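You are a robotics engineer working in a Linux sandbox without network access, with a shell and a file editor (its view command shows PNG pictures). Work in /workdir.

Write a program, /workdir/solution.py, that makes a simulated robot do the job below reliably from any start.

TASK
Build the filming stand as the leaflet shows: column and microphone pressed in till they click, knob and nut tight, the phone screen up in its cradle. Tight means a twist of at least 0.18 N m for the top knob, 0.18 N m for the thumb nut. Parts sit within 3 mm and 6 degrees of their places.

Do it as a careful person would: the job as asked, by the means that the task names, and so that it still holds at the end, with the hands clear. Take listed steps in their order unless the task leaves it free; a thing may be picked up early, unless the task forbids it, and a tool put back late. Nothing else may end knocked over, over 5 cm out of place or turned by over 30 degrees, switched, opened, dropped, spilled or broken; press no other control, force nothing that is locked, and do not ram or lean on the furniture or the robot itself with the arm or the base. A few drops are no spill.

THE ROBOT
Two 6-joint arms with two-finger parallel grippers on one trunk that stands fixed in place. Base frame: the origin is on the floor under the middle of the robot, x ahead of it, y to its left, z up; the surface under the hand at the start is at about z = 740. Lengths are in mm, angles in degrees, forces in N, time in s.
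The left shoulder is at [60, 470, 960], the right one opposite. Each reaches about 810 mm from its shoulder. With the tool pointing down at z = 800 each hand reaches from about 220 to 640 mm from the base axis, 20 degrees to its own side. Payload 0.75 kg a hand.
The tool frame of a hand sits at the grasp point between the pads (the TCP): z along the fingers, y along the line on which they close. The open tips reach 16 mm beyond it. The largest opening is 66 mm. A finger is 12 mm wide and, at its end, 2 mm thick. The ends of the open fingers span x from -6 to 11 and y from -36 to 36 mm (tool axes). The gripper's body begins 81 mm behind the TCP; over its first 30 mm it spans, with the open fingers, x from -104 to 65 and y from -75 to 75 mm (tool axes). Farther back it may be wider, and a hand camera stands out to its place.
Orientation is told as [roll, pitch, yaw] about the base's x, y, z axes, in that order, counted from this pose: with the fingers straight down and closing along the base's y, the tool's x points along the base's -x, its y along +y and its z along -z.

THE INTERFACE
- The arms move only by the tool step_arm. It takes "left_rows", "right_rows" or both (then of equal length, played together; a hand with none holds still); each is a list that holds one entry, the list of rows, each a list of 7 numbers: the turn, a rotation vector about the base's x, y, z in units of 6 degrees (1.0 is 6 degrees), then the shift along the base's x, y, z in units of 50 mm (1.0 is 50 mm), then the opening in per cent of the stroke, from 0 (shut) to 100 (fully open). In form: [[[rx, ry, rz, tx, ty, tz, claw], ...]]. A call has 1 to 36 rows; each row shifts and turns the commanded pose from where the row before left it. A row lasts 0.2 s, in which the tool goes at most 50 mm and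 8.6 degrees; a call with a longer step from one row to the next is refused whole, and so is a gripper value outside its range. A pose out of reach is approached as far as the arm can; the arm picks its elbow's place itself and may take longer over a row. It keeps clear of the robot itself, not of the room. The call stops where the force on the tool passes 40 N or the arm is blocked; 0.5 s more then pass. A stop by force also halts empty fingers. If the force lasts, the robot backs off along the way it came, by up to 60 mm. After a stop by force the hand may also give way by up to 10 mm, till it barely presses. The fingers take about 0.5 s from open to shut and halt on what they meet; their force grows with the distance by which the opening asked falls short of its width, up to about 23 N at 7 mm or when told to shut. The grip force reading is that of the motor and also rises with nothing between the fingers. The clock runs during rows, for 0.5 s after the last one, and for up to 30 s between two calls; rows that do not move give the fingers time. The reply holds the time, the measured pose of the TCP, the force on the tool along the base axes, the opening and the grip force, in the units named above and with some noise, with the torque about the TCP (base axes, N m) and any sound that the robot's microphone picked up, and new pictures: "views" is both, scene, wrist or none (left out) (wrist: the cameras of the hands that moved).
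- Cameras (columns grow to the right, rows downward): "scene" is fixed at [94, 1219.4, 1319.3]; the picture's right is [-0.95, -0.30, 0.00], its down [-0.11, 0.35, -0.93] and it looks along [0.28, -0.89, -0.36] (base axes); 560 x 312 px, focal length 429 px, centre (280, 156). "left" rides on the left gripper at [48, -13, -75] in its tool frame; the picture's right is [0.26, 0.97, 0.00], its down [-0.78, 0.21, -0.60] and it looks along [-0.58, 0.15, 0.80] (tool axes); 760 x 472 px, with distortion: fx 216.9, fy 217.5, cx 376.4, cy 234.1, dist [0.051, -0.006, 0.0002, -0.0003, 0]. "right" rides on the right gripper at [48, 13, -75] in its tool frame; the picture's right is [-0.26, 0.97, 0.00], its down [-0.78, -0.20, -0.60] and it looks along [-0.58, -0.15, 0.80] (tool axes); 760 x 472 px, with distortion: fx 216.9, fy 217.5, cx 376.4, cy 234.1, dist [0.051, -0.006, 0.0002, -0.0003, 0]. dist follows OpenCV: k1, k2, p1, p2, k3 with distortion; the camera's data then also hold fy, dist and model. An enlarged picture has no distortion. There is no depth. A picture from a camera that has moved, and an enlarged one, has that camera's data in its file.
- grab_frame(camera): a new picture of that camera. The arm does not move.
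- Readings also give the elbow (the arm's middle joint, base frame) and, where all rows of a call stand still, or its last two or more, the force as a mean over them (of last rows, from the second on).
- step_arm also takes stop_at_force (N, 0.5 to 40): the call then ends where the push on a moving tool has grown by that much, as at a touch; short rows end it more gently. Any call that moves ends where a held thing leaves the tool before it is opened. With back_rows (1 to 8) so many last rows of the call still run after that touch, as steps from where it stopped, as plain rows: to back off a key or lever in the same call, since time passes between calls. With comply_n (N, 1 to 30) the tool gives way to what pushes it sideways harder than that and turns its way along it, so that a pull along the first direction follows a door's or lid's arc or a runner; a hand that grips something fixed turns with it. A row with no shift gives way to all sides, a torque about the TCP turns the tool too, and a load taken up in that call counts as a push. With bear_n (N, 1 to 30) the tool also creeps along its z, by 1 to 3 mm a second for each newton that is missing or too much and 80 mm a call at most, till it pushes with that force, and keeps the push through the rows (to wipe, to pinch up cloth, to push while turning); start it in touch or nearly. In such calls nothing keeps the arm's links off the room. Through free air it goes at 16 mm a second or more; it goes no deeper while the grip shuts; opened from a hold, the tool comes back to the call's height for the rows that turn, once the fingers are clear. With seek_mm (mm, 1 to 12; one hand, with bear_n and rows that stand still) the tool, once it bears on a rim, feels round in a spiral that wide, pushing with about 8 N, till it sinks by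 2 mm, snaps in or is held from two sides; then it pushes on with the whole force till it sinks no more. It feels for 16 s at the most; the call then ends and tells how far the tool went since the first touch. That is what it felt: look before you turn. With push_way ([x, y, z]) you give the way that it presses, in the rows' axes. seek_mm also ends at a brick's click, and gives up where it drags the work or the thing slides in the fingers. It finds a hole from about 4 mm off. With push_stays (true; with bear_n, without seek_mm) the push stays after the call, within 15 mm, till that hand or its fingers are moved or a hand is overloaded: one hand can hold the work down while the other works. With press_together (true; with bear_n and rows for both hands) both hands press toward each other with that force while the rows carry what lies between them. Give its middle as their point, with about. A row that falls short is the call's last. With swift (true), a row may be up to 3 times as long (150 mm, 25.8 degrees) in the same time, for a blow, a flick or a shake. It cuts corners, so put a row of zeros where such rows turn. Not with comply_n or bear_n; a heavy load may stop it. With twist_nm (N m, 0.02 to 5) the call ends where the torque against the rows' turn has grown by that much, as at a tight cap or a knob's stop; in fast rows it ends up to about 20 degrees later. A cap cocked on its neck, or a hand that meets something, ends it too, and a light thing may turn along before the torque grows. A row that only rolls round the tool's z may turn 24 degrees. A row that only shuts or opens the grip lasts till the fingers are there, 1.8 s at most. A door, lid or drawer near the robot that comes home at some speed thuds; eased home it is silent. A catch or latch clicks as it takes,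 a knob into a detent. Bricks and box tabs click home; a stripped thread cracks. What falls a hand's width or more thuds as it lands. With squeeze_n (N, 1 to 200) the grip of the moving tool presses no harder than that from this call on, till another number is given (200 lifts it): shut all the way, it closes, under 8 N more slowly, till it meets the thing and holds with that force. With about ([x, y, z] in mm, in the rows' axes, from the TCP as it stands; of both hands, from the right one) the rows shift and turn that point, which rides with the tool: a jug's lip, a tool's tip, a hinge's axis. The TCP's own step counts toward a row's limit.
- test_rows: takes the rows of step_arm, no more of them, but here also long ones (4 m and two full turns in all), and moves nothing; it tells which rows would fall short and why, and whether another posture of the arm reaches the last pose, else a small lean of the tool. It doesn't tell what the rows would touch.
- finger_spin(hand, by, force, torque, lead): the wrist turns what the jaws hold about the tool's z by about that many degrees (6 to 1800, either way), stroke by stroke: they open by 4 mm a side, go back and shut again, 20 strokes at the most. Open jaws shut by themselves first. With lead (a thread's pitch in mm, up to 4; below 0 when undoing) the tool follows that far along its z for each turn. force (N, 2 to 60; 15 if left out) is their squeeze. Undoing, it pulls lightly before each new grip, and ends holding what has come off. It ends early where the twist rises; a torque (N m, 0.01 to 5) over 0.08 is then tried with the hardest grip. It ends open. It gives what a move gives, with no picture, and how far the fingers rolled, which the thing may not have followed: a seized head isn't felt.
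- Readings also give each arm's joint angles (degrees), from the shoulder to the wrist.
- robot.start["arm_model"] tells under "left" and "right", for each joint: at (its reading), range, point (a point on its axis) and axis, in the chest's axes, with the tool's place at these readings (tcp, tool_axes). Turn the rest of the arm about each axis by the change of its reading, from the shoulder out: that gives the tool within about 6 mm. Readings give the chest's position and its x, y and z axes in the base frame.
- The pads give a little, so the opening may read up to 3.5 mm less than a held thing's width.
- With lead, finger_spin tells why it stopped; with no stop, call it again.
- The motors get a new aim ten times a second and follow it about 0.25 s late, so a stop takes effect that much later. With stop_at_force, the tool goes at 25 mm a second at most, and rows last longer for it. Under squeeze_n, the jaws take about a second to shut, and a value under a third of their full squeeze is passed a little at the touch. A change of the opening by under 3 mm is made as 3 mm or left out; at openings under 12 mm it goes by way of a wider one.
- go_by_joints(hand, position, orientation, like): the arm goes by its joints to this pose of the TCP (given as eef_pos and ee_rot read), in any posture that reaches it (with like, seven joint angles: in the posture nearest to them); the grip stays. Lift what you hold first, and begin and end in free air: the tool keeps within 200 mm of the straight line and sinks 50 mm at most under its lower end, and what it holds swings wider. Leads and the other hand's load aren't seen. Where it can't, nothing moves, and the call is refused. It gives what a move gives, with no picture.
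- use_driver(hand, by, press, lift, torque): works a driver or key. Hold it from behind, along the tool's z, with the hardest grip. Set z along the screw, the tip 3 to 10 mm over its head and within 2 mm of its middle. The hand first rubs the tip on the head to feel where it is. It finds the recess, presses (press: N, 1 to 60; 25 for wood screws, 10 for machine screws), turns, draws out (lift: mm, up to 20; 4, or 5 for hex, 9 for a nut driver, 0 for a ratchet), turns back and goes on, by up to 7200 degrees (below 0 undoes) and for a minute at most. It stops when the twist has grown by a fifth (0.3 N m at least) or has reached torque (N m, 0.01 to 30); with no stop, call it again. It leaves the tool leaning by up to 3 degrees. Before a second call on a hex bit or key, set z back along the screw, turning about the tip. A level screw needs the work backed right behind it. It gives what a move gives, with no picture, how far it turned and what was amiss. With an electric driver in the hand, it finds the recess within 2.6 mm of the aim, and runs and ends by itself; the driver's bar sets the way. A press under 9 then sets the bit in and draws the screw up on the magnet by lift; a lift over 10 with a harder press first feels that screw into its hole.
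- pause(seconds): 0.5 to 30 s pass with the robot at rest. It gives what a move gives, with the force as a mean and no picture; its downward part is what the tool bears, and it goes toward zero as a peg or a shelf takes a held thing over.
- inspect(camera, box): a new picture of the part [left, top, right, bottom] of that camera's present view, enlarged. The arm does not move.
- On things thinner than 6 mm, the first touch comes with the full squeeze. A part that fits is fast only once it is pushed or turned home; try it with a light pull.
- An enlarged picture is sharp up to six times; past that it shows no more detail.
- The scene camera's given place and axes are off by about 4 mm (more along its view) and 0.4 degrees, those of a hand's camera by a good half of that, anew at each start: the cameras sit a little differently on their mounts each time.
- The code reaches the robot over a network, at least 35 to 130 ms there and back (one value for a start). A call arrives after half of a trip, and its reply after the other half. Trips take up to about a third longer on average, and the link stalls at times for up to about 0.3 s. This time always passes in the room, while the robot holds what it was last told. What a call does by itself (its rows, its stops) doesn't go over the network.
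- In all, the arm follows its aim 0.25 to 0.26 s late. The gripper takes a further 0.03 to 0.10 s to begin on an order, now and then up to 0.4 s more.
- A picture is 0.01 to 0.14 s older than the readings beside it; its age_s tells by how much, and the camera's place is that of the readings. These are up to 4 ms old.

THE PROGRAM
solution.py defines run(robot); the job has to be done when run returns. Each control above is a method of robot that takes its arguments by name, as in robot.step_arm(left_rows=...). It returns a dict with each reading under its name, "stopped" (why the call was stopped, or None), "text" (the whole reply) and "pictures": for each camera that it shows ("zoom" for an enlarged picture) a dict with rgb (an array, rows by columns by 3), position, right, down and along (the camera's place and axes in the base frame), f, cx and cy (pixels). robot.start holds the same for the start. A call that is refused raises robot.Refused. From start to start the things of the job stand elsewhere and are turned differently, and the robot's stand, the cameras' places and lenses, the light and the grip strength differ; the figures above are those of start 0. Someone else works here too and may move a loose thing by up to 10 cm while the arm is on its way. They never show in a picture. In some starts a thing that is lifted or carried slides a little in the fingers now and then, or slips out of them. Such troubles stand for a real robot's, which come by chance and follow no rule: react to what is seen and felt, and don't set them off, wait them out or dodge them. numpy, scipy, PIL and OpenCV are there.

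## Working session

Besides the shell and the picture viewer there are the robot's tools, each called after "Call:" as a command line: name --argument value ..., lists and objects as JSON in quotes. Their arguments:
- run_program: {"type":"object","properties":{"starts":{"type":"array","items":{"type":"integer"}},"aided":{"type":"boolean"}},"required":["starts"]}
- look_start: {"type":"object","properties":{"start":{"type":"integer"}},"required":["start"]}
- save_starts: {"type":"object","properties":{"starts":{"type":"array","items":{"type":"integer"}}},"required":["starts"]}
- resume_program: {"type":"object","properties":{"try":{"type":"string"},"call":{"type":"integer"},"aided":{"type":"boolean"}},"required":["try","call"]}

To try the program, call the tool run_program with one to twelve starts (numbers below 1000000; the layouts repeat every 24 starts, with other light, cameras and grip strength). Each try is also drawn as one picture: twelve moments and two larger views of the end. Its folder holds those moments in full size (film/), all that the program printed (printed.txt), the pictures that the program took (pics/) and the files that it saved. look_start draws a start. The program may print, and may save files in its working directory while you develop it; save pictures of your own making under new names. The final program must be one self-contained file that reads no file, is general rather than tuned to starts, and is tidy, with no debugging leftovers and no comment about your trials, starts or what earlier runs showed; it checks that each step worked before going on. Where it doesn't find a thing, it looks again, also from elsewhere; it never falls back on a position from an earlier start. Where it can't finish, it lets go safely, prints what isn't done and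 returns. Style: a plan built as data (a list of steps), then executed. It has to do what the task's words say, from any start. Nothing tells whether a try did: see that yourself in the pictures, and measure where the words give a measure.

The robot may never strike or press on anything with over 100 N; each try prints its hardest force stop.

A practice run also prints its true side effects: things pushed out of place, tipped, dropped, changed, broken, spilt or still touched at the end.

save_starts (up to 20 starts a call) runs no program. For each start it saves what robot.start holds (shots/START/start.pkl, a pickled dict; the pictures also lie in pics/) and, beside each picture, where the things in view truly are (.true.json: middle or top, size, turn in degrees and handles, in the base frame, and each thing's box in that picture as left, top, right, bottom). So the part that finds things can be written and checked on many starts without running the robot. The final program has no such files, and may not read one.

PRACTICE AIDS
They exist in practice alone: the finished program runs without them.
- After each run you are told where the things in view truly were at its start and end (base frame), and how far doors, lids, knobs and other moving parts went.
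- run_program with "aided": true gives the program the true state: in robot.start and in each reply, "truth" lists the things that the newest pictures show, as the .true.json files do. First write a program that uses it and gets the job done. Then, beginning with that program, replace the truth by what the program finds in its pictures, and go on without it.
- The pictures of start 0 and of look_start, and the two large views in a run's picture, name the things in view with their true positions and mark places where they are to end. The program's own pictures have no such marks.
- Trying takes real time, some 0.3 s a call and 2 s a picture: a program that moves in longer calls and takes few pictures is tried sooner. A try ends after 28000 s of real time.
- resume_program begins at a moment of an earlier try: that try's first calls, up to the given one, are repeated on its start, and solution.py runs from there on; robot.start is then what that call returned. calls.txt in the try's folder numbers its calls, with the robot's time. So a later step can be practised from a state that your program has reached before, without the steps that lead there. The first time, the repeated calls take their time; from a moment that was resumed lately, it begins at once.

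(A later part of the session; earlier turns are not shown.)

View /workdir/dev/sheet.png

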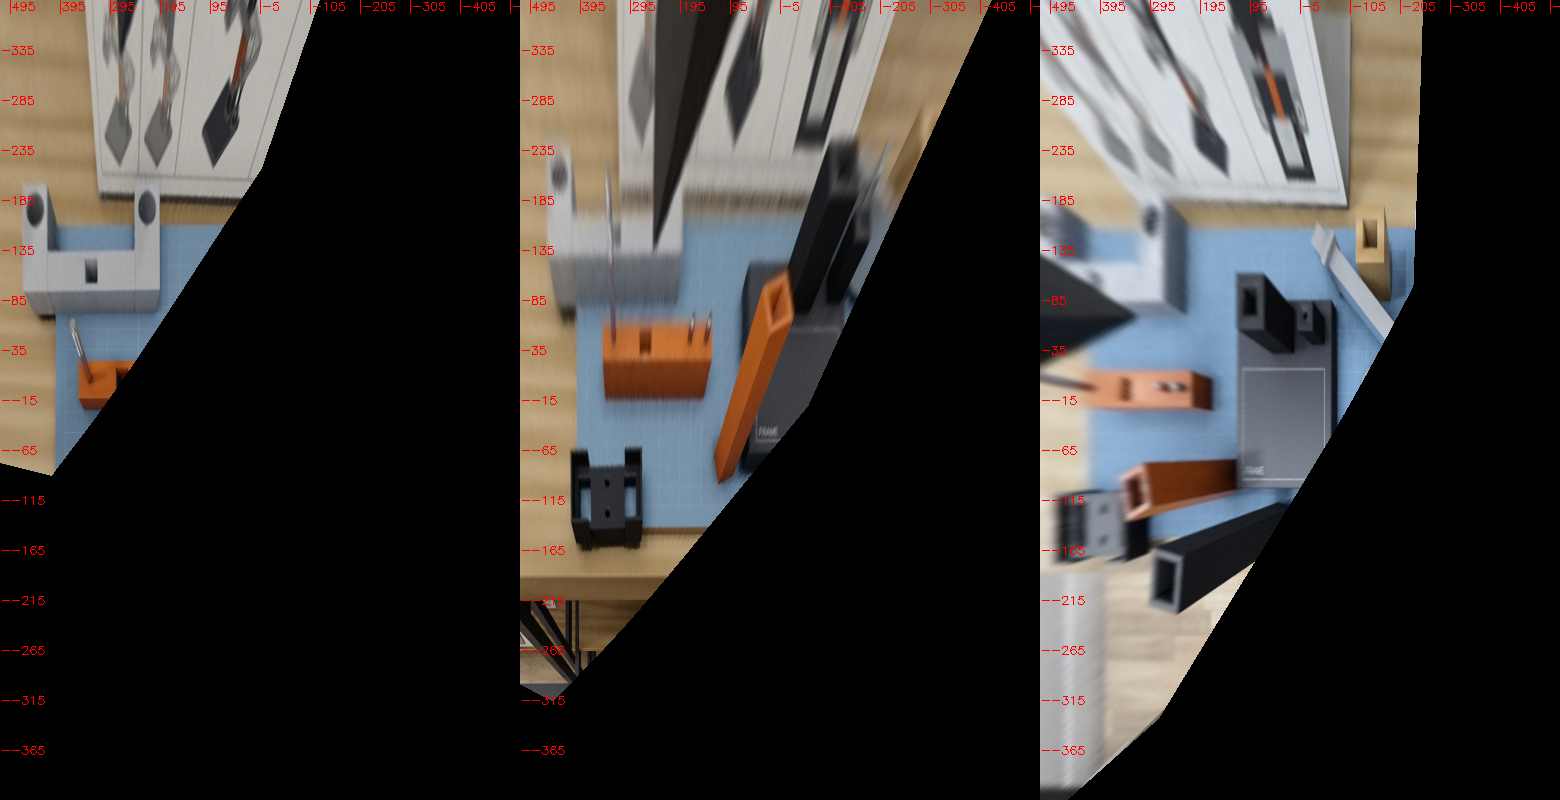

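```bash
cd /workdir && ls -la . src dev runs && wc -l src/* dev/*.py && cat src/a_geom.py
```

```text
.:
total 48
drwxr-xr-x  8 agent agent  4096 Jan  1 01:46 .
drwxr-xr-x 22 root  root   4096 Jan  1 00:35 ..
drwxr-xr-x  2 agent agent  4096 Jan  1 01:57 dev
drwxr-xr-x  2 agent agent  4096 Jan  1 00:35 pics
drwxr-xr-x  9 agent agent  4096 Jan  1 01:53 runs
drwxr-xr-x 16 agent agent  4096 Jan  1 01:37 shots
-rw-r--r--  1 agent agent 15227 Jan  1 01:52 solution.py
drwxr-xr-x  2 agent agent  4096 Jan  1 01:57 src
drwxr-xr-x  3 agent agent  4096 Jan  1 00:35 start0

dev:
total 7364
drwxr-xr-x 2 agent agent    4096 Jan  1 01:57 .
drwxr-xr-x 8 agent agent    4096 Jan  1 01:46 ..
-rw-r--r-- 1 agent agent     512 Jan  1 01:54 a3.py
-rw-r--r-- 1 agent agent    7798 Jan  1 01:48 ba1.pkl
-rw-r--r-- 1 agent agent    1548 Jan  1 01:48 ba1.py
-rw-r--r-- 1 agent agent   11460 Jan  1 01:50 ba2.pkl
-rw-r--r-- 1 agent agent    3985 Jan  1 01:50 ba2.py
-rw-r--r-- 1 agent agent    1943 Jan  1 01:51 common.py
-rw-r--r-- 1 agent agent     833 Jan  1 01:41 e1.py
-rw-r--r-- 1 agent agent    1318 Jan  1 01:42 e2.py
-rw-r--r-- 1 agent agent    1584 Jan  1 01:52 e3.py
-rw-r--r-- 1 agent agent     818 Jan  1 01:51 err1.py
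-rw-r--r-- 1 agent agent    2138 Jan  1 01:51 err2.py
-rw-r--r-- 1 agent agent    1684 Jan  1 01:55 g1.py
-rw-r--r-- 1 agent agent     480 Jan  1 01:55 g2.py
-rw-r--r-- 1 agent agent    1158 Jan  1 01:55 g3.py
-rw-r--r-- 1 agent agent     826 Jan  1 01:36 leaf.py
-rw-r--r-- 1 agent agent 1558117 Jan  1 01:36 leaf_a.png
-rw-r--r-- 1 agent agent 1405661 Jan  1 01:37 leaf_b.png
-rw-r--r-- 1 agent agent  689608 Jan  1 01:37 leaf_b2.png
-rw-r--r-- 1 agent agent     646 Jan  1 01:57 lf.py
-rw-r--r-- 1 agent agent    3511 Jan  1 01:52 lib0.py
-rw-r--r-- 1 agent agent    1160 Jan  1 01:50 o2.py
-rw-r--r-- 1 agent agent    1604 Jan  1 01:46 ortho.py
-rw-r--r-- 1 agent agent    4175 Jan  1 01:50 pshapes.py
-rw-r--r-- 1 agent agent 3133933 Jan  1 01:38 scenes.png
-rw-r--r-- 1 agent agent  626062 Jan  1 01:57 sheet.png
-rw-r--r-- 1 agent agent     762 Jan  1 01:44 sheet.py
-rw-r--r-- 1 agent agent     803 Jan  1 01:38 tab.py

runs:
total 36
drwxr-xr-x 9 agent agent 4096 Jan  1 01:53 .
drwxr-xr-x 8 agent agent 4096 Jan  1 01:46 ..
drwxr-xr-x 3 agent agent 4096 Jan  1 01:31 002_start1
drwxr-xr-x 4 agent agent 4096 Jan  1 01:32 003_start0
drwxr-xr-x 4 agent agent 4096 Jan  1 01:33 004_start0
drwxr-xr-x 4 agent agent 4096 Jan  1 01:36 005_start0
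drwxr-xr-x 4 agent agent 4096 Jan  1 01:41 007_start0
drwxr-xr-x 4 agent agent 4096 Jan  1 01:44 008_start0
drwxr-xr-x 4 agent agent 4096 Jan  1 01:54 009_start0

src:
total 40
drwxr-xr-x 2 agent agent 4096 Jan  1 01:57 .
drwxr-xr-x 8 agent agent 4096 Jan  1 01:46 ..
-rw-r--r-- 1 agent agent 7602 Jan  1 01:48 a_geom.py
-rw-r--r-- 1 agent agent 6262 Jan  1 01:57 b_parts.py
-rw-r--r-- 1 agent agent 9490 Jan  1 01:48 c_vision.py
-rw-r--r-- 1 agent agent 2530 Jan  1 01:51 d_kin.py
  200 src/a_geom.py
  139 src/b_parts.py
  189 src/c_vision.py
   49 src/d_kin.py
   10 dev/a3.py
   30 dev/ba1.py
   67 dev/ba2.py
   25 dev/common.py
   15 dev/e1.py
   21 dev/e2.py
   20 dev/e3.py
    9 dev/err1.py
   34 dev/err2.py
   23 dev/g1.py
    9 dev/g2.py
   11 dev/g3.py
   20 dev/leaf.py
   11 dev/lf.py
   56 dev/lib0.py
   16 dev/o2.py
   27 dev/ortho.py
   68 dev/pshapes.py
   14 dev/sheet.py
   15 dev/tab.py
 1078 total
import cv2
import numpy as np
from scipy.spatial import ConvexHull
from scipy.spatial.transform import Rotation

# ---------------------------------------------------------------------------
# Poses: 4x4 matrices, millimetres and degrees
# ---------------------------------------------------------------------------
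X, Y, Z = np.eye(3)
DOWN = np.diag([-1.0, 1.0, -1.0])


def unit(v):
    return np.asarray(v, float) / (np.linalg.norm(v, axis=-1, keepdims=True) + 1e-12)


def norm(v):
    return float(np.linalg.norm(v))


def turn(vector):
    """Rotation matrix of a rotation vector in degrees."""
    return cv2.Rodrigues(np.radians(np.asarray(vector, float)))[0]


def turn_of(R):
    return np.degrees(Rotation.from_matrix(R[:3, :3]).as_rotvec())


def pose(p=(0, 0, 0), R=None, yaw=0.0):
    T = np.eye(4)
    T[:3, :3] = turn(Z * yaw) if R is None else R
    T[:3, 3] = p
    return T


def inv(T):
    return pose(-T[:3, :3].T @ T[:3, 3], T[:3, :3].T)


def apply(T, points):
    return np.asarray(points, float) @ T[:3, :3].T + T[:3, 3]


def shifted(T, by):
    return pose(T[:3, 3] + by, T[:3, :3])


def nudged(T, step):
    """T shifted by step[:3] and turned about its own origin by step[3:] (base axes)."""
    return pose(T[:3, 3] + step[:3], turn(step[3:]) @ T[:3, :3])


def gap(A, B):
    """The step that nudges A into B."""
    return np.concatenate([B[:3, 3] - A[:3, 3], turn_of(B[:3, :3] @ A[:3, :3].T)])


def yaw_of(T):
    return float(np.degrees(np.arctan2(T[1, 0] - T[0, 1], T[0, 0] + T[1, 1])))


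def tilt_of(T):
    return float(np.degrees(np.arccos(np.clip(T[2, 2], -1, 1))))


def wrap(angle, period=360.0):
    return (angle + period / 2) % period - period / 2


# ---------------------------------------------------------------------------
# Shapes: convex solids (for hiding and collision) and the edges a camera sees
# ---------------------------------------------------------------------------
STEP, LINE = 0, 1


def rect(x0, x1, y0, y1, z):
    return [(x0, y0, z), (x1, y0, z), (x1, y1, z), (x0, y1, z)]


def square(width, z, x=0.0, y=0.0):
    return rect(x - width / 2, x + width / 2, y - width / 2, y + width / 2, z)


def circle(radius, z, x=0.0, y=0.0, n=24):
    a = np.arange(n) * 2 * np.pi / n
    return np.stack([x + radius * np.cos(a), y + radius * np.sin(a), np.full(n, float(z))], 1)


class Shape:
    def __init__(self, spacing=1.0, halo=-0.35):
        self.spacing, self.halo = spacing, halo
        self.corners, self.limbs = [], []
        self.points, self.tangents, self.kinds = np.zeros((0, 3)), np.zeros((0, 3)), np.zeros(0, int)
        self._planes = None

    def count(self, length):
        return max(2, int(length / self.spacing))

    def _edges(self, points, tangents, kind):
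        self.points = np.vstack([self.points, points])
        self.tangents = np.vstack([self.tangents, np.broadcast_to(tangents, points.shape)])
        self.kinds = np.append(self.kinds, np.full(len(points), kind))

    def line(self, a, b, kind=STEP):
        a, b = np.array(a, float), np.array(b, float)
        length = norm(b - a)
        margin = min(0.25, 1.2 / length)
        self._edges(a + np.linspace(margin, 1 - margin, self.count(length))[:, None] * (b - a), unit(b - a), kind)
        return self

    def loop(self, corners, kind=STEP):
        for a, b in zip(corners, list(corners[1:]) + [corners[0]]):
            self.line(a, b, kind)
        return self

    def ring(self, radius, z, x=0.0, y=0.0):
        rim = circle(1, 0, n=max(20, self.count(6.3 * radius)))
        self._edges(rim * radius + (x, y, z), np.cross(Z, rim), STEP)
        return self

    def solid(self, corners):
        self.corners.append(np.array(corners, float))
        return self

    def prism(self, bottom, top, foot=True):
        self.solid(list(bottom) + list(top)).loop(top)
        for a, b in zip(bottom, top):
            self.line(a, b)
        return self.loop(bottom) if foot else self

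    def box(self, x0, x1, y0, y1, z0, z1, foot=True):
        return self.prism(rect(x0, x1, y0, y1, z0), rect(x0, x1, y0, y1, z1), foot)

    def post(self, width, z0, z1, x=0.0, y=0.0, foot=True):
        return self.prism(square(width, z0, x, y), square(width, z1, x, y), foot)

    def lathe(self, profile, rings=(), x=0.0, y=0.0):
        """A convex turned body; profile holds (radius, z), rings the entries that are sharp edges."""
        self.solid(np.vstack([circle(r, z, x, y, 12) for r, z in profile]))
        self.limbs += [(x, y, *a, *b) for a, b in zip(profile, profile[1:]) if abs(b[1] - a[1]) > 0.3]
        for i in rings:
            self.ring(*profile[i], x, y)
        return self

    def rod(self, radius, z0, z1, x=0.0, y=0.0, rings=(0, 1)):
        return self.lathe([(radius, z0), (radius, z1)], rings, x, y)

    @property
    def planes(self):
        """For each solid: its faces (n, d with n.x + d < 0 inside), its middle and its radius."""
        if self._planes is None:
            self._planes = []
            for corners in self.corners:
                faces = np.unique(np.round(ConvexHull(corners).equations, 4), axis=0)
                middle = (corners.min(0) + corners.max(0)) / 2
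                self._planes.append((faces, middle, np.linalg.norm(corners - middle, axis=1).max()))
        return self._planes

    def outline(self, eye):
        """Edge points, tangents and kinds for an eye at this place in the shape's own frame."""
        points, tangents, kinds = [self.points], [self.tangents], [self.kinds]
        for x, y, r0, z0, r1, z1 in self.limbs:
            slope = (r1 - r0) / (z1 - z0)
            cosine = (r0 + slope * (eye[2] - z0)) / (np.hypot(eye[0] - x, eye[1] - y) + 1e-9)
            if abs(cosine) >= 1:
                continue
            share = np.linspace(0.12, 0.88, self.count(1.5 * np.hypot(r1 - r0, z1 - z0)))[:, None]
            for side in (-1, 1):
                a = np.arctan2(eye[1] - y, eye[0] - x) + side * np.arccos(cosine)
                p0, p1 = (np.array([x + r * np.cos(a), y + r * np.sin(a), z]) for r, z in ((r0, z0), (r1, z1)))
                points.append(p0 + share * (p1 - p0))
                tangents.append(np.tile(unit(p1 - p0), (len(share), 1)))
                kinds.append(np.full(len(share), STEP))
        return np.vstack(points), np.vstack(tangents), np.concatenate(kinds)

    def hides(self, points, eye, grow):
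        """Which of the points (own frame) lie behind or in a solid that is grown by so much."""
        hidden = np.zeros(len(points), bool)
        ray = eye - points
        square_length = (ray ** 2).sum(1)
        for faces, middle, radius in self.planes:
            along = np.clip(((middle - points) * ray).sum(1) / square_length, 0, 1)
            miss = ((points + along[:, None] * ray - middle) ** 2).sum(1)
            near = np.flatnonzero((miss < (radius + max(grow, 0)) ** 2) & ~hidden)
            if len(near):
                height = points[near] @ faces[:, :3].T + faces[:, 3] - grow
                rate = ray[near] @ faces[:, :3].T + 1e-9
                cross = -height / rate
                enter = np.where(rate < 0, cross, 0).max(1)
                leave = np.where(rate > 0, cross, 1).min(1)
                hidden[near] = np.maximum(enter, 0) < np.minimum(leave, 1)
        return hidden

    def distance(self, points):
        """About how far each point (own frame) lies outside the solids."""
        result = np.full(len(points), np.inf)
        for faces, _, _ in self.planes:
            result = np.minimum(result, (points @ faces[:, :3].T + faces[:, 3]).max(1))
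        return result
```

```bash
cd /workdir && cat src/b_parts.py src/c_vision.py src/d_kin.py
```

```text
# ---------------------------------------------------------------------------
# The things of the job. The world frame lies in the middle of the mat's top, x away from the robot.
# A part's frame is upright and unturned when the part is built in; its origin is under its (main) hole.
# ---------------------------------------------------------------------------
MAT_HALF = np.array([150.0, 400.0])
MAT_HEIGHT, TABLE_LEVEL = 746.0, -6.0
COLUMN_AT, MIC_AT = np.array([55.1, 0.0]), np.array([55.1, -61.9])
LAMP_HOLE, BOOM_STUD, CRADLE_AT = np.array([-53.7, 95.8]), 55.2, -89.8


def mat_shape(grid):
    shape = Shape(2.0).loop(rect(-149.8, 149.8, -399.8, 399.8, 0))
    for x in range(-130, 131, 20) if grid else ():
        shape.line((x, -380, 0), (x, 380, 0), LINE)
    for y in range(-380, 381, 20) if grid else ():
        shape.line((-130, y, 0), (130, y, 0), LINE)
    return shape


def base_shape():
    return (Shape().post(169, 0, 11.7, foot=False).loop(rect(-76.1, 22.1, -72.9, 72.9, 11.8), LINE)
            .post(39.4, 11.7, 41.6, *COLUMN_AT).loop(square(20.3, 41.6, *COLUMN_AT))
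            .post(23.5, 11.7, 29.6, *MIC_AT).ring(3.1, 29.6, *MIC_AT))


def column_shape():
    return (Shape().post(20.1, 0, 27.6).post(29.5, 27.6, 33.4).post(20.1, 33.4, 193.2, foot=False)
            .prism(square(20.1, 193.2), square(16, 195.4), foot=False)
            .lathe([(3.86, 195.4), (3.86, 216.6), (3.0, 217.7)], [2]))


def mic_shape():
    return (Shape().rod(2.9, 0, 13.8, rings=[0]).rod(6.85, 13.8, 43.6, rings=[0])
            .lathe([(7.2, 43.6), (11.3, 47.9), (11.3, 65.5), (8.2, 70.6), (2.5, 73.8)], [0]))


def spacer_shape(height):
    return Shape().post(29.6, 0, height - 0.4).loop(square(20.6, height - 0.4))


def yoke_shape():
    shape = Shape().solid(rect(-17, 17, -76, 76, 0) + rect(-17, 17, -76, 76, 15.6)).loop(square(20.2, 15.6))
    corners = [(17, -116.9), (17, 116.9), (-74.9, 116.9), (-74.9, 75.1), (-17, 75.1), (-17, -75.1), (-74.9, -75.1),
               (-74.9, -116.9)]
    for z in (0.1, 15.6):
        shape.loop([(x, y, z) for x, y in corners])
    for x, y in corners:
        shape.line((x, y, 0), (x, y, 15.6))
    for side in (-1, 1):
        arm = (-74.9, 17, side * 75.1, side * 116.9)
        shape.solid(rect(*arm, 0) + rect(*arm, 15.6)).ring(14.8, 15.6, LAMP_HOLE[0], side * LAMP_HOLE[1])
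    return shape


def boom_shape():
    shape = Shape().box(-114.6, 75, -15.8, 15.8, 0.1, 15.6).loop(square(20.2, 15.6))
    shape.lathe([(3.86, 15.6), (3.86, 55), (3.0, 56)], [0, 2], BOOM_STUD)
    for x in (CRADLE_AT - 14, CRADLE_AT + 14):
        shape.rod(3.8, 15.6, 21.5, x, rings=[0])
    return shape


def disc_shape(radius, height, hole):
    return Shape().rod(radius, 0, height).ring(hole, height)


def knob_shape():
    return Shape().lathe([(15.7, 0.3), (15.7, 17.1), (12.6, 21.0), (7, 23.1), (1, 23.8)], [0, 1])


def nut_shape():
    return Shape().rod(8.7, 0, 3.6, rings=[0]).rod(12.75, 3.6, 15.9).ring(4.1, 15.9)


def lamp_shape():
    return (Shape().rod(14.5, 0, 23.7, rings=[0]).rod(20, 23.7, 28.9)
            .lathe([(17, 28.9), (17, 43.6), (14.8, 45.9)]).ring(4.9, 46.2))


def cradle_shape():
    shape = Shape().solid(rect(-28.7, 28.7, -60, 60, 0) + rect(-28.7, 28.7, -60, 60, 7.8))
    wall = [(-31.5, 31), (-31.5, 62.4), (31.5, 62.4), (31.5, 31), (28.8, 31), (28.8, 59.8), (-28.8, 59.8), (-28.8, 31)]
    for side in (-1, 1):
        for z in (0.1, 7.8):
            shape.line((side * 28.7, -31, z), (side * 28.7, 31, z))
        shape.ring(4.2, 7.8, side * 14).loop(rect(-20, 20, side * 31, side * 52.5, 7.8))
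        shape.loop([(x, side * y, 14.7) for x, y in wall])
        for x, y in wall[:4]:
            shape.line((x, side * y, 0), (x, side * y, 14.7))
        for (x0, y0), (x1, y1) in zip(wall[:3], wall[1:4]):
            shape.line((x0, side * y0, 0.1), (x1, side * y1, 0.1))
        for x0, x1, y0 in ((-31.5, -28.8, 31), (28.8, 31.5, 31), (-31.5, 31.5, 59.8)):
            shape.solid(rect(x0, x1, side * y0, side * 62.4, 0) + rect(x0, x1, side * y0, side * 62.4, 14.7))
    return shape


def phone_shape():
    shape = Shape().box(-27.6, 27.6, -58.5, 58.5, 0.6, 8.4).ring(4.2, 8.7, 0, -49.5)
    return shape.line((-26, -40.2, 8.7), (26, -40.2, 8.7)).line((-26, 52.7, 8.7), (26, 52.7, 8.7))


def slab(x0, x1, y0, y1, z0, z1, **options):
    return Shape(**options).solid(rect(x0, x1, y0, y1, z0) + rect(x0, x1, y0, y1, z1))


SHAPES = {
    "base": base_shape(), "column": column_shape(), "microphone": mic_shape(),
    "short spacer": spacer_shape(55), "long spacer": spacer_shape(75), "yoke": yoke_shape(), "boom": boom_shape(),
    "washer": disc_shape(15, 9, 4.25), "weight": disc_shape(21, 11.9, 4.1), "knob": knob_shape(), "nut": nut_shape(),
    "lamp": lamp_shape(), "cradle": cradle_shape(), "phone": phone_shape(),
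    "column rest": Shape().post(44, 0, 32).loop(square(21.4, 32)),
    "microphone rest": Shape().post(26, 0, 20).ring(3.5, 20),
}


# The gripper in its tool frame. A finger's frame lies on its gripping face; side is +1 or -1 along y.
def finger_shape(side):
    tip = [(-1.3, 0, 15.8), (8.5, 0, 15.8), (-1.3, 2.5, 15.8), (8.5, 2.5, 15.8)]
    knee = [(-19, 4.5, -38), (18.5, 4.5, -38), (-19, 16, -38), (18.5, 22, -38)]
    heel = [(-25, 6, -54), (26, 6, -48), (26, 24, -48), (26, 6, -56), (26, 24, -56), (-22, 20, -54)]
    root = [(x, y, -79) for x in (-21, 21) for y in (7, 27)]
    shape = Shape(halo=1.8)
    for corners in (tip + knee, knee + heel + root):
        shape.solid([(x, side * y, z) for x, y, z in corners])
    return shape


def palm_shape(side):
    shape = Shape(halo=2.0)
    for x0, x1, y0, y1, z0, z1 in ((-22, 22, -75, 75, -104, -79), (20, 34, -35, 35, -104, -79),
                                   (-39, 22, -23, 23, -215, -104), (-66, -38, -15, 15, -136, -104)):
        shape.solid(rect(x0, x1, y0, y1, z0) + rect(x0, x1, y0, y1, z1))
    shape.solid([(x, y, z) for x, z in ((-108, -116), (-99, -88), (-58, -108), (-69, -139)) for y in (-23, 23)])
    return shape.solid([(x, side * y, z) for x, z in ((44, -84), (54, -70), (67, -80), (58, -94), (34, -92))
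                        for y in (4, 26)])


FOREARM_SHAPE = slab(-30, 320, -28, 28, -26, 26, halo=2.0)
UPPER_ARM_SHAPE = slab(-25, 85, -35, 35, 0, 330, halo=2.0)
# ---------------------------------------------------------------------------
# Vision: shapes are fitted to the edges in one or more pictures
# ---------------------------------------------------------------------------
class Body:
    """A rigid thing with a pose T in its parent's frame (the base frame if it has none)."""

    def __init__(self, name, shape, T=None, parent=None):
        self.name, self.shape, self.parent = name, shape, parent
        self.T = np.eye(4) if T is None else T

    @property
    def world(self):
        return self.T if self.parent is None else self.parent.world @ self.T

    @property
    def place(self):
        return self.world[:3, 3]

    def chain(self):
        return [self] + (self.parent.chain() if self.parent else [])

    def attach(self, parent):
        self.T = self.world if parent is None else inv(parent.world) @ self.world
        self.parent = parent


class View:
    """A picture, taken by a camera body whose axes are right, down and along."""

    def __init__(self, picture, camera):
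        self.camera, self.rgb = camera, picture["rgb"]
        self.f = np.array([picture["f"], picture.get("fy", picture["f"])], float)
        self.centre = np.array([picture["cx"], picture["cy"]], float) + PIXEL_SHIFT
        self.k = np.array(picture.get("dist", np.zeros(5)), float)
        self.size = np.array(self.rgb.shape[1::-1])
        self._levels = {}

    def level(self, blur):
        if blur not in self._levels:
            self._levels[blur] = cv2.GaussianBlur(np.log(self.rgb.astype(np.float32) + 25), (0, 0), 0.7 * blur)
        return self._levels[blur]

    def pixels(self, local):
        """Pixels of points in the camera's frame; those far outside the field go off the picture."""
        flat = local[..., :2] / np.maximum(local[..., 2:], 1e-3)
        r2 = np.minimum((flat ** 2).sum(-1, keepdims=True), 5.0)
        return flat * (1 + self.k[0] * r2 + self.k[1] * r2 ** 2) * self.f + self.centre

    def project(self, points):
        return self.pixels(apply(inv(self.camera.world), points))

    def inside(self, uv, margin=2.0):
        return ((uv > margin) & (uv < self.size - 1 - margin)).all(-1)

    def sample(self, image, uv):
        uv = uv.astype(np.float32)
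        return cv2.remap(image, uv[..., 0], uv[..., 1], cv2.INTER_LINEAR, borderMode=cv2.BORDER_REPLICATE)

    def hidden(self, points, bodies):
        result = np.zeros(len(points), bool)
        for body in bodies:
            if body.shape.corners and not result.all():
                back = inv(body.world)
                result[~result] = body.shape.hides(apply(back, points[~result]), apply(back, self.camera.place),
                                                   body.shape.halo)
        return result

    def edges(self, body, hiders, spacing=4.0):
        """The body's edge points that should show: own-frame points, tangents, kinds."""
        T = body.world
        points, tangents, kinds = body.shape.outline(apply(inv(T), self.camera.place))
        to_camera = inv(self.camera.world) @ T
        local = apply(to_camera, points)
        uv = self.pixels(local)
        pace = np.linalg.norm(self.pixels(local + 0.1 * tangents @ to_camera[:3, :3].T) - uv, axis=1) * 10
        keep = np.flatnonzero(self.inside(uv, 4) & (local[:, 2] > 15) & (pace * local[:, 2] > 0.2 * self.f[0]))
        travelled = np.floor(np.cumsum(pace[keep] * body.shape.spacing) / spacing)
        keep = keep[np.diff(travelled, prepend=-1) > 0]
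        keep = keep[~self.hidden(apply(T, points[keep]), [body] + [b for b in hiders if b is not body])]
        return points[keep], tangents[keep], kinds[keep]

    def normals(self, body, points, tangents):
        to_camera = inv(self.camera.world) @ body.world
        local = apply(to_camera, points)
        uv = self.pixels(local)
        way = unit(self.pixels(local + 0.1 * tangents @ to_camera[:3, :3].T) - uv)
        return uv, np.stack([-way[:, 1], way[:, 0]], 1), local[:, 2]

    def response(self, uv, normal, kind, stride, reach):
        """How much of an edge (or a bright line) lies at each of 2 * reach + 1 strides along the normals."""
        offsets = np.arange(-reach - 2, reach + 3)[None, :, None] * stride
        along = np.stack([normal[:, 1], -normal[:, 0]], 1)[:, None] * min(stride, 2.0)
        track = uv[:, None] + offsets * normal[:, None]
        image = self.level(2 ** int(max(0, np.round(np.log2(stride)))))
        profile = sum(self.sample(image, track + k * along) for k in (-2, -1, 0, 1, 2)) / 5
        if kind == LINE:
            grey = profile.mean(2)
            return 3 * np.maximum(np.minimum(grey[:, 2:-2] - grey[:, :-4], grey[:, 2:-2] - grey[:, 4:]), 0), profile
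        change = profile[:, 3:-1] - profile[:, 1:-3]
        grey = change.mean(2, keepdims=True)
        return np.sqrt(grey[..., 0] ** 2 + 3 * ((change - grey) ** 2).mean(2)), profile


class Trace:
    """Where a view shows edges near those of a body as it is now believed to lie."""
    REACH, PEAKS = 9, 4

    def __init__(self, view, body, edges, kind, radius):
        self.view, self.body = view, body
        self.points, self.tangents = edges
        uv, self.normal, depth = view.normals(body, *edges)
        self.scale = view.f[0] / depth
        scale = np.median(self.scale)
        self.radius = radius * scale
        self.stride = max(0.8, self.radius / self.REACH, (0.45 if kind == LINE else 0.12) * scale)
        response, _ = view.response(uv, self.normal, kind, self.stride, self.REACH)
        left, mid, right = response[:, :-2], response[:, 1:-1], response[:, 2:]
        strength = np.where((mid > left) & (mid >= right), mid, 0)
        best = np.argsort(-strength, axis=1)[:, :self.PEAKS]
        exact = best + 1 - self.REACH + np.take_along_axis(
            0.5 * (left - right) / np.minimum(left - 2 * mid + right, -1e-9), best, 1).clip(-0.5, 0.5)
        self.strength = np.take_along_axis(strength, best, 1)
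        self.trust = self.strength ** 2 / (self.strength ** 2 + 0.04 ** 2)
        self.marks = (uv * self.normal).sum(1)[:, None] + exact * self.stride
        self.grain = np.hypot(0.4 * self.stride, 0.15 * self.scale)

    def misses(self):
        world = apply(self.body.world, self.points)
        uv = self.view.project(world)
        return world, uv, self.marks - (uv * self.normal).sum(1)[:, None]

    def matched(self):
        """For each point, whether a clear edge lies on it."""
        close = np.abs(self.misses()[2]) < 2 * self.grain[:, None]
        return (close & (self.strength > 0.03)).any(1)

    def equations(self, width, nodes):
        world, uv, miss = self.misses()
        sigma = np.maximum(width * self.radius, self.grain)[:, None]
        likely = self.trust * (0.05 + np.minimum(self.strength, 0.3)) * np.exp(-0.5 * (miss / sigma) ** 2)
        share = likely / (likely.sum(1, keepdims=True) + 0.015)
        weight = share.sum(1)
        mean = (share * miss).sum(1) / (weight + 1e-9)
        slope = np.stack([((self.view.project(world + 0.01 * axis) - uv) * self.normal).sum(1) * 100
                          for axis in (X, Y, Z)], 1)
        J = np.zeros((len(world), 6 * len(nodes)))
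        for sign, chain in ((1, self.body.chain()), (-1, self.view.camera.chain())):
            for i, node in enumerate(nodes):
                if node in chain:
                    axes = node.parent.world[:3, :3] if node.parent else np.eye(3)
                    J[:, 6 * i:6 * i + 3] += sign * slope @ axes
                    J[:, 6 * i + 3:6 * i + 6] += sign * np.radians(np.cross(world - node.place, slope)) @ axes
        return J, mean, weight / (6 * self.grain * sigma[:, 0])


def traces_of(views, bodies, hiders, radius):
    traces = []
    for view in views:
        for body in bodies:
            points, tangents, kinds = view.edges(body, hiders)
            for kind in (STEP, LINE):
                chosen = kinds == kind
                if chosen.sum() >= 3:
                    traces.append(Trace(view, body, (points[chosen], tangents[chosen]), kind, radius))
    return traces


def fit(views, bodies, free, hiders, radii=(4, 2, 1), priors=None):
    """Moves the free bodies ({body: six standard deviations}) till the bodies' edges lie on the pictures' edges.

    radii: how far from where they are believed to be (mm) edges are sought, round by round.
    Returns for each body the share and the number of its points that found an edge."""
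    nodes = list(free)
    means = [(priors or {}).get(node, node.T).copy() for node in nodes]
    stiffness = 1 / np.concatenate([np.asarray(free[node], float) for node in nodes] or [[]]) ** 2
    traces = []
    for radius in radii:
        traces = traces_of(views, bodies, hiders, radius)
        for width in (0.5, 0.4, 0.3, 0.2, 0.15, 0.1) if nodes else ():
            H = np.diag(stiffness)
            g = stiffness * np.concatenate([gap(node.T, mean) for node, mean in zip(nodes, means)])
            for trace in traces:
                J, miss, weight = trace.equations(width, nodes)
                H += J.T @ (J * weight[:, None])
                g += J.T @ (miss * weight)
            for node, step in zip(nodes, np.linalg.solve(H, g).reshape(-1, 6)):
                node.T = nudged(node.T, step)
    found = {body: np.concatenate([t.matched() for t in traces if t.body is body] or [[]]) for body in bodies}
    return {body: (float(hits.mean()) if len(hits) else 0.0, int(hits.sum())) for body, hits in found.items()}
# ---------------------------------------------------------------------------
# Kinematics of one arm: waist, shoulder, elbow, forearm roll, wrist pitch, wrist roll
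# ---------------------------------------------------------------------------
UPPER_ARM, FOREARM, HAND = np.array([60.0, 0.0, 300.0]), 300.0, 199.7
TOOL_AXES = np.array([[0.0, 0, 1], [0, 1, 0], [-1, 0, 0]])
JOINT_AXES = (Z, Y, Y, X, Y, X)
JOINT_LOW = np.array([-170, -100, 22, -168, -100, -170])
JOINT_HIGH = np.array([170, 66, 172, 168, 120, 170])


def frames(shoulder, q):
    """The frames of the six joints, then that of the tool."""
    offsets = (shoulder, 0 * X, UPPER_ARM, 0 * X, FOREARM * X, 0 * X)
    T, result = np.eye(4), []
    for offset, axis, angle in zip(offsets, JOINT_AXES, q - np.array([0, 0, 90, 0, 0, 0])):
        T = T @ pose(offset, turn(axis * angle))
        result.append(T)
    return result + [T @ pose(HAND * X, TOOL_AXES)]


def tool_pose(shoulder, q):
    return frames(shoulder, q)[-1]


def jacobian(shoulder, q):
    """The tool's step (mm, degrees) for a degree of each joint."""
    *joints, tool = frames(shoulder, q)
    axes = np.array([T[:3, :3] @ axis for T, axis in zip(joints, JOINT_AXES)])
    levers = tool[:3, 3] - np.array([T[:3, 3] for T in joints])
    return np.vstack([np.radians(np.cross(axes, levers)).T, axes.T])


def joints_for(shoulder, T, like=None):
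    """Joint angles that put the tool at T (the wrist's posture nearest to like), or None."""
    wrist = T[:3, 3] - HAND * T[:3, 2] - shoulder
    upper, span = norm(UPPER_ARM), norm(wrist)
    if not 60 < span < upper + FOREARM:
        return None
    rise = np.arcsin(wrist[2] / span)
    lean = 90 - np.degrees(rise + np.arccos((upper ** 2 + span ** 2 - FOREARM ** 2) / (2 * upper * span)))
    droop = np.degrees(np.arccos((FOREARM ** 2 + span ** 2 - upper ** 2) / (2 * FOREARM * span)) - rise)
    waist = np.degrees(np.arctan2(wrist[1], wrist[0]))
    shoulder_angle = lean - np.degrees(np.arctan2(UPPER_ARM[0], UPPER_ARM[2]))
    W = (turn(Z * waist) @ turn(Y * droop)).T @ T[:3, :3] @ TOOL_AXES.T
    roll, pitch, spin = np.degrees([np.arctan2(W[1, 0], -W[2, 0]), np.arccos(np.clip(W[0, 0], -1, 1)),
                                    np.arctan2(W[0, 1], W[0, 2])])
    arm = [waist, shoulder_angle, droop + 90 - shoulder_angle]
    options = [np.array(arm + [roll, pitch, spin]), np.array(arm + [wrap(roll + 180), -pitch, wrap(spin + 180)])]
    return options[0] if like is None else min(options, key=lambda q: np.abs(q - like)[3:].sum())
```

```bash
cd /workdir && cat dev/common.py dev/lib0.py dev/g1.py; cat dev/e3.py
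```

```text
import sys,pickle,json,time
for f in ('src/a_geom.py','dev/pshapes.py','src/c_vision.py','src/d_kin.py','dev/lib0.py'): exec(open('/workdir/'+f).read())
from PIL import Image
def campose(p): 
    R=np.array([p['right'],p['down'],p['along']]).T; u,_,v=np.linalg.svd(R); return pose(p['position'],u@v)
def overlay(view,bodies,hiders,S=1,gamma=.7):
    im=cv2.resize((255*(view.rgb/255.)**gamma).astype(np.uint8),None,fx=S,fy=S,interpolation=cv2.INTER_CUBIC)
    for t in traces_of([view],bodies,hiders,1):
        uv=t.misses()[1]
        for q,m in zip(uv,t.matched()): cv2.circle(im,(int(((q[0]+.5)*S-.5)*16),int(((q[1]+.5)*S-.5)*16)),14,(0,255,0) if m else (255,0,0),-1,cv2.LINE_AA,4)
    return im[::-1,::-1]
def tile(ims,cols,out='/workdir/dev/sheet.png',scale=1):
    h,w=max(i.shape[0] for i in ims),max(i.shape[1] for i in ims)
    W=np.zeros((h*((len(ims)+cols-1)//cols),w*cols,3),np.uint8)
    for i,im in enumerate(ims): W[(i//cols)*h:(i//cols)*h+im.shape[0],(i%cols)*w:(i%cols)*w+im.shape[1]]=im
    if scale!=1: W=cv2.resize(W,None,fx=scale,fy=scale,interpolation=cv2.INTER_AREA)
    Image.fromarray(W).save(out)
NAMES={'stand base':'base','square column':'column','microphone':'mic','short spacer':'short','long spacer':'long','lamp yoke':'yoke','camera boom':'boom','thick washer':'washer','counterweight':'weight','top knob':'knob','thumb nut':'nut','spot lamp':'lamp','phone cradle':'cradle','phone':'phone'}
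CENTRE=dict(base=(0,0,21),column=(0,0,109),mic=(0,0,37),short=(0,0,27.5),long=(0,0,37.5),yoke=(-28,0,8),boom=(-20,0,28),washer=(0,0,4.5),weight=(0,0,6),knob=(0,0,12),nut=(0,0,8),lamp=(0,0,23),cradle=(0,0,7.5),phone=(0,0,4.5))
def truth_things(s):
    seen={}
    for c in ('scene','left','right'):
        for t in json.load(open(f'/workdir/shots/{s}/pics/000_{c}.true.json'))['things']: seen[(t['name'],tuple(t['centre']))]=t
    return list(seen.values())
np.set_printoptions(precision=2,suppress=True,linewidth=200)
import numpy as np, pickle, time, os
from scipy.spatial.transform import Rotation as Rot
DOWN=np.diag([-1.,1,-1])
def rpy2R(r): return Rot.from_euler('xyz',r,degrees=True).as_matrix()@DOWN
def R2rpy(R): return Rot.from_matrix(R@DOWN).as_euler('xyz',degrees=True)
def toolR(az,tilt,roll=0):
    return Rot.from_euler('z',az,degrees=True).as_matrix()@Rot.from_euler('y',-tilt,degrees=True).as_matrix()@DOWN@Rot.from_euler('z',roll,degrees=True).as_matrix()
class Dev:
    def __init__(s,robot):
        s.r=robot; s.last=dict(robot.start); s.log=[]; s.claw={h:min(100,s.last[h+'_width']/.66) for h in('left','right')}
        s.cmd={h:s.pose(h) for h in('left','right')}
    def pose(s,h): return np.array(s.last[h+'_eef_pos']),rpy2R(s.last[h+'_ee_rot'])
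    def upd(s,r):
        s.last.update({k:v for k,v in r.items() if k!='pictures'}); return r
    def rows(s,h,rows,**k):
        return s.upd(s.r.step_arm(**{h+'_rows':[[list(map(float,x)) for x in rows]]},**k))
    def move(s,h,p,R=None,v=30,w=6,hold=0,**k):
        p0,R0=s.cmd[h]; R=R0 if R is None else R; p=np.array(p,float)
        rv=np.degrees(Rot.from_matrix(R@R0.T).as_rotvec()); d=p-p0
        n=int(max(1,np.ceil(np.linalg.norm(d)/v),np.ceil(np.linalg.norm(rv)/w)))
        rows=[[*(rv/n/6),*(d/n/50),s.claw[h]]]*n+[[0]*6+[s.claw[h]]]*hold
        for i in range(0,len(rows),36):
            r=s.rows(h,rows[i:i+36],**k)
            if r['stopped']: print('stopped',r['stopped']); break
        s.cmd[h]=(p,R); return r
    def grip(s,h,c,n=4,**k):
        s.claw[h]=c; return s.rows(h,[[0]*6+[c]]*n,**k)
    def err(s,h):
        p,R=s.pose(h); return np.round(p-s.cmd[h][0],1),np.round(np.degrees(Rot.from_matrix(R@s.cmd[h][1].T).as_rotvec()),1)
    def snap(s,cam,box=None,tag=''):
        r=s.r.inspect(camera=cam,box=[int(b) for b in box]) if box else s.r.grab_frame(camera=cam)
        s.upd(r); p=dict(r['pictures']['zoom' if box else cam]); p.update(cam=cam,tag=tag,box=box,read={k:v for k,v in s.last.items() if k not in('pictures','text')}); s.log.append(p); return p
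    def save(s,name='log.pkl'): pickle.dump(s.log,open(name,'wb'))
CAM={'left':(np.array([48,-13,-75.]),np.array([[0.26,0.97,0],[-0.78,0.21,-0.60],[-0.58,0.15,0.80]])),
     'right':(np.array([48,13,-75.]),np.array([[-0.26,0.97,0],[-0.78,-0.20,-0.60],[-0.58,-0.15,0.80]]))}
def box_for(d,h,P,rad):
    p,R=d.pose(h); c,A=CAM[h]; q=A@(R.T@(np.array(P)-p)-c)
    u,v=376.4+216.9*q[0]/q[2],234.1+217.5*q[1]/q[2]; hh=max(40,rad*217/q[2]+18); w=hh*760/472
    u=np.clip(u,w,760-w); v=np.clip(v,hh,472-hh)
    return [u-w,v-hh,u+w,v+hh]
def aim(h,P,az,tilt,dist,ray=(0,-0.45,1)):
    R=toolR(az,tilt); c,A=CAM[h]; r=np.array(ray,float); r/=np.linalg.norm(r)
    return np.array(P)-R@(c+A.T@r*dist),R
SH={'left':np.array([60,470,960.]),'right':np.array([60,-470,960.])}
def qread(d,h):
    sg=1 if h=='right' else -1; q=np.delete(d.last[h+'_joint angles'],2)*[sg,1,1,sg,1,sg]
    r=joints_for(SH[h],pose(*d.pose(h)),q); return q if r is None else r
def qcmd(d,h): return joints_for(SH[h],pose(*d.cmd[h]),qread(d,h))
def jmove(d,h,q,n=None,hold=0,**k):
    q0=qcmd(d,h); n=n or int(np.abs(q-q0).max()/2.5)+1
    Ts=[pose(*d.cmd[h])]+[tool_pose(SH[h],q0+(q-q0)*(i+1)/n) for i in range(n)]
    rows=[[*(g[3:]/6),*(g[:3]/50),d.claw[h]] for g in map(gap,Ts,Ts[1:])]+[[0]*6+[d.claw[h]]]*hold
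    for i in range(0,len(rows),36):
        r=d.rows(h,rows[i:i+36],**k)
        if r['stopped']: print('stopped',r['stopped']); break
    d.cmd[h]=(Ts[-1][:3,3],Ts[-1][:3,:3]); return r
exec(open('dev/common.py').read())
L=pickle.load(open('runs/009_start0/log.pkl','rb'))
CAL={'right':([-2.1,0.53,0.31,3.56,-0.78,4.73],[1.05,2.34,-0.91,-0.01,0.11,0.01],[2.7,0.27,3.15,0.27,-0.65,0.94]),'left':([-0.64,-0.56,-0.19,-0.12,0.43,-4.22],[-0.1,-2.46,1.82,-0.16,0.07,0],[-2.37,-1.49,-0.49,-0.04,0.54,0.77])}
def true_tool(p,h):
    rd=p['read']; t=pose(rd[h+'_eef_pos'],rpy2R(rd[h+'_ee_rot'])); sg=1 if h=='right' else -1
    q=joints_for(SH[h],t,np.delete(rd[h+'_joint angles'],2)*[sg,1,1,sg,1,sg]); o,m,w=map(np.array,CAL[h])
    return pose(w[:3],turn(w[3:]))@tool_pose(SH[h],q+o),t,q
def view_of(p):
    h=p['cam']; T,t,q=true_tool(p,h); M=nudged(inv(t)@campose(p),np.array(CAL[h][1])); return View(p,Body('c',None,T@M)),T
def rectify(v,T,ax,val,a0,a1,z0,z1,S):
    A,Zs=np.meshgrid(np.arange(a0,a1,1/S),np.arange(z0,z1,1/S)); P=np.stack([A,0*A+val,Zs] if ax=='y' else [0*A+val,A,Zs],-1)
    im=(255*(v.sample(v.rgb,v.project(apply(T,P)))/255.)**.55).astype(np.uint8).copy()
    for a in range(-200,200,20):
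        if a0<=a<a1: cv2.line(im,(int((a-a0)*S),0),(int((a-a0)*S),9999),(255,255,0) if a else (255,0,0),1); cv2.putText(im,str(a),(int((a-a0)*S)+2,10),0,.35,(0,0,255))
    for z in range(-300,40,20):
        if z0<=z<z1: cv2.line(im,(0,int((z-z0)*S)),(9999,int((z-z0)*S)),(255,255,0) if z else (255,0,0),1); cv2.putText(im,str(z),(0,int((z-z0)*S)-2),0,.35,(0,0,255))
    return im
if __name__=='__main__':
  ims=[]
  for i,ax,val in((1,'y',0),(1,'y',33),(1,'y',75),(3,'x',28)):
    v,_=view_of(L[i]); T=true_tool(L[i],'right')[0]; print(apply(inv(T),v.camera.place))
    ims.append(rectify(v,T,ax,val,-115 if val==0 else -85,85,-240,30,2.6))
  tile(ims,4,scale=.9)
np.set_printoptions(precision=2,suppress=True,linewidth=200)
def run(robot):
    d=Dev(robot); rec=[]
    def note(h,tag): rec.append((h,tag,qcmd(d,h),qread(d,h),np.r_[d.last.get(h+'_mean force',d.last[h+'_contact_force']),d.last[h+'_moment']],np.r_[d.last[h+'_contact_force']],d.last['time_s']))
    for h,sg in(('right',1),('left',-1)):
        for P,az,tilt in(([540,-30*sg,1000],40*sg,55),([450,-280*sg,850],20*sg,10))[:2 if h=='right' else 1]:
            r=d.upd(robot.go_by_joints(hand=h,position=P,orientation=list(R2rpy(toolR(az,tilt))))); d.cmd[h]=(np.array(P,float),toolR(az,tilt)); note(h,'goj')
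            q=qcmd(d,h)
            for name,dq,n in(('+3',3,3),('0',0,3),('-3',-3,8),('0',0,1),('+.3',.3,1),('+.6',.6,1),('+.7',.7,1),('.4',.4,1),('.1',.1,1),('-.2',-.2,1),('-.5',-.5,1),('-.8',-.8,1),('-1.1',-1.1,1),('-1.4',-1.4,1),('-1.7',-1.7,1),('-2',-2,1)):
                jmove(d,h,q+dq*np.array([1,-1,1,1,1,1]),n); note(h,name)
                if name in('+3','0','-3','-2'): d.upd(robot.pause(seconds=2)); note(h,' wait')
        d.move(h,[330,-280*sg,1030],toolR(0,0))
    pickle.dump(rec,open('rec.pkl','wb'))
    # the gripper, seen by the other hand
    p,R=aim('left',[420,-90,1030],-75,50,300,(0,-.3,1)); d.move('left',p,R)
    for roll,c in((0,100),(90,100),(-90,100),(45,30),(160,30)):
        d.claw['right']=c; d.move('right',[420,-90,940],toolR(45,0,roll),hold=3); d.snap('left',None,'g%d'%roll); d.snap('left',box_for(d,'left',[420,-90,1030],130),'g%d'%roll)
    for c in(100,60,30,0):
        d.grip('left',c); d.snap('left',None,'own%d'%c)
    d.save()
```

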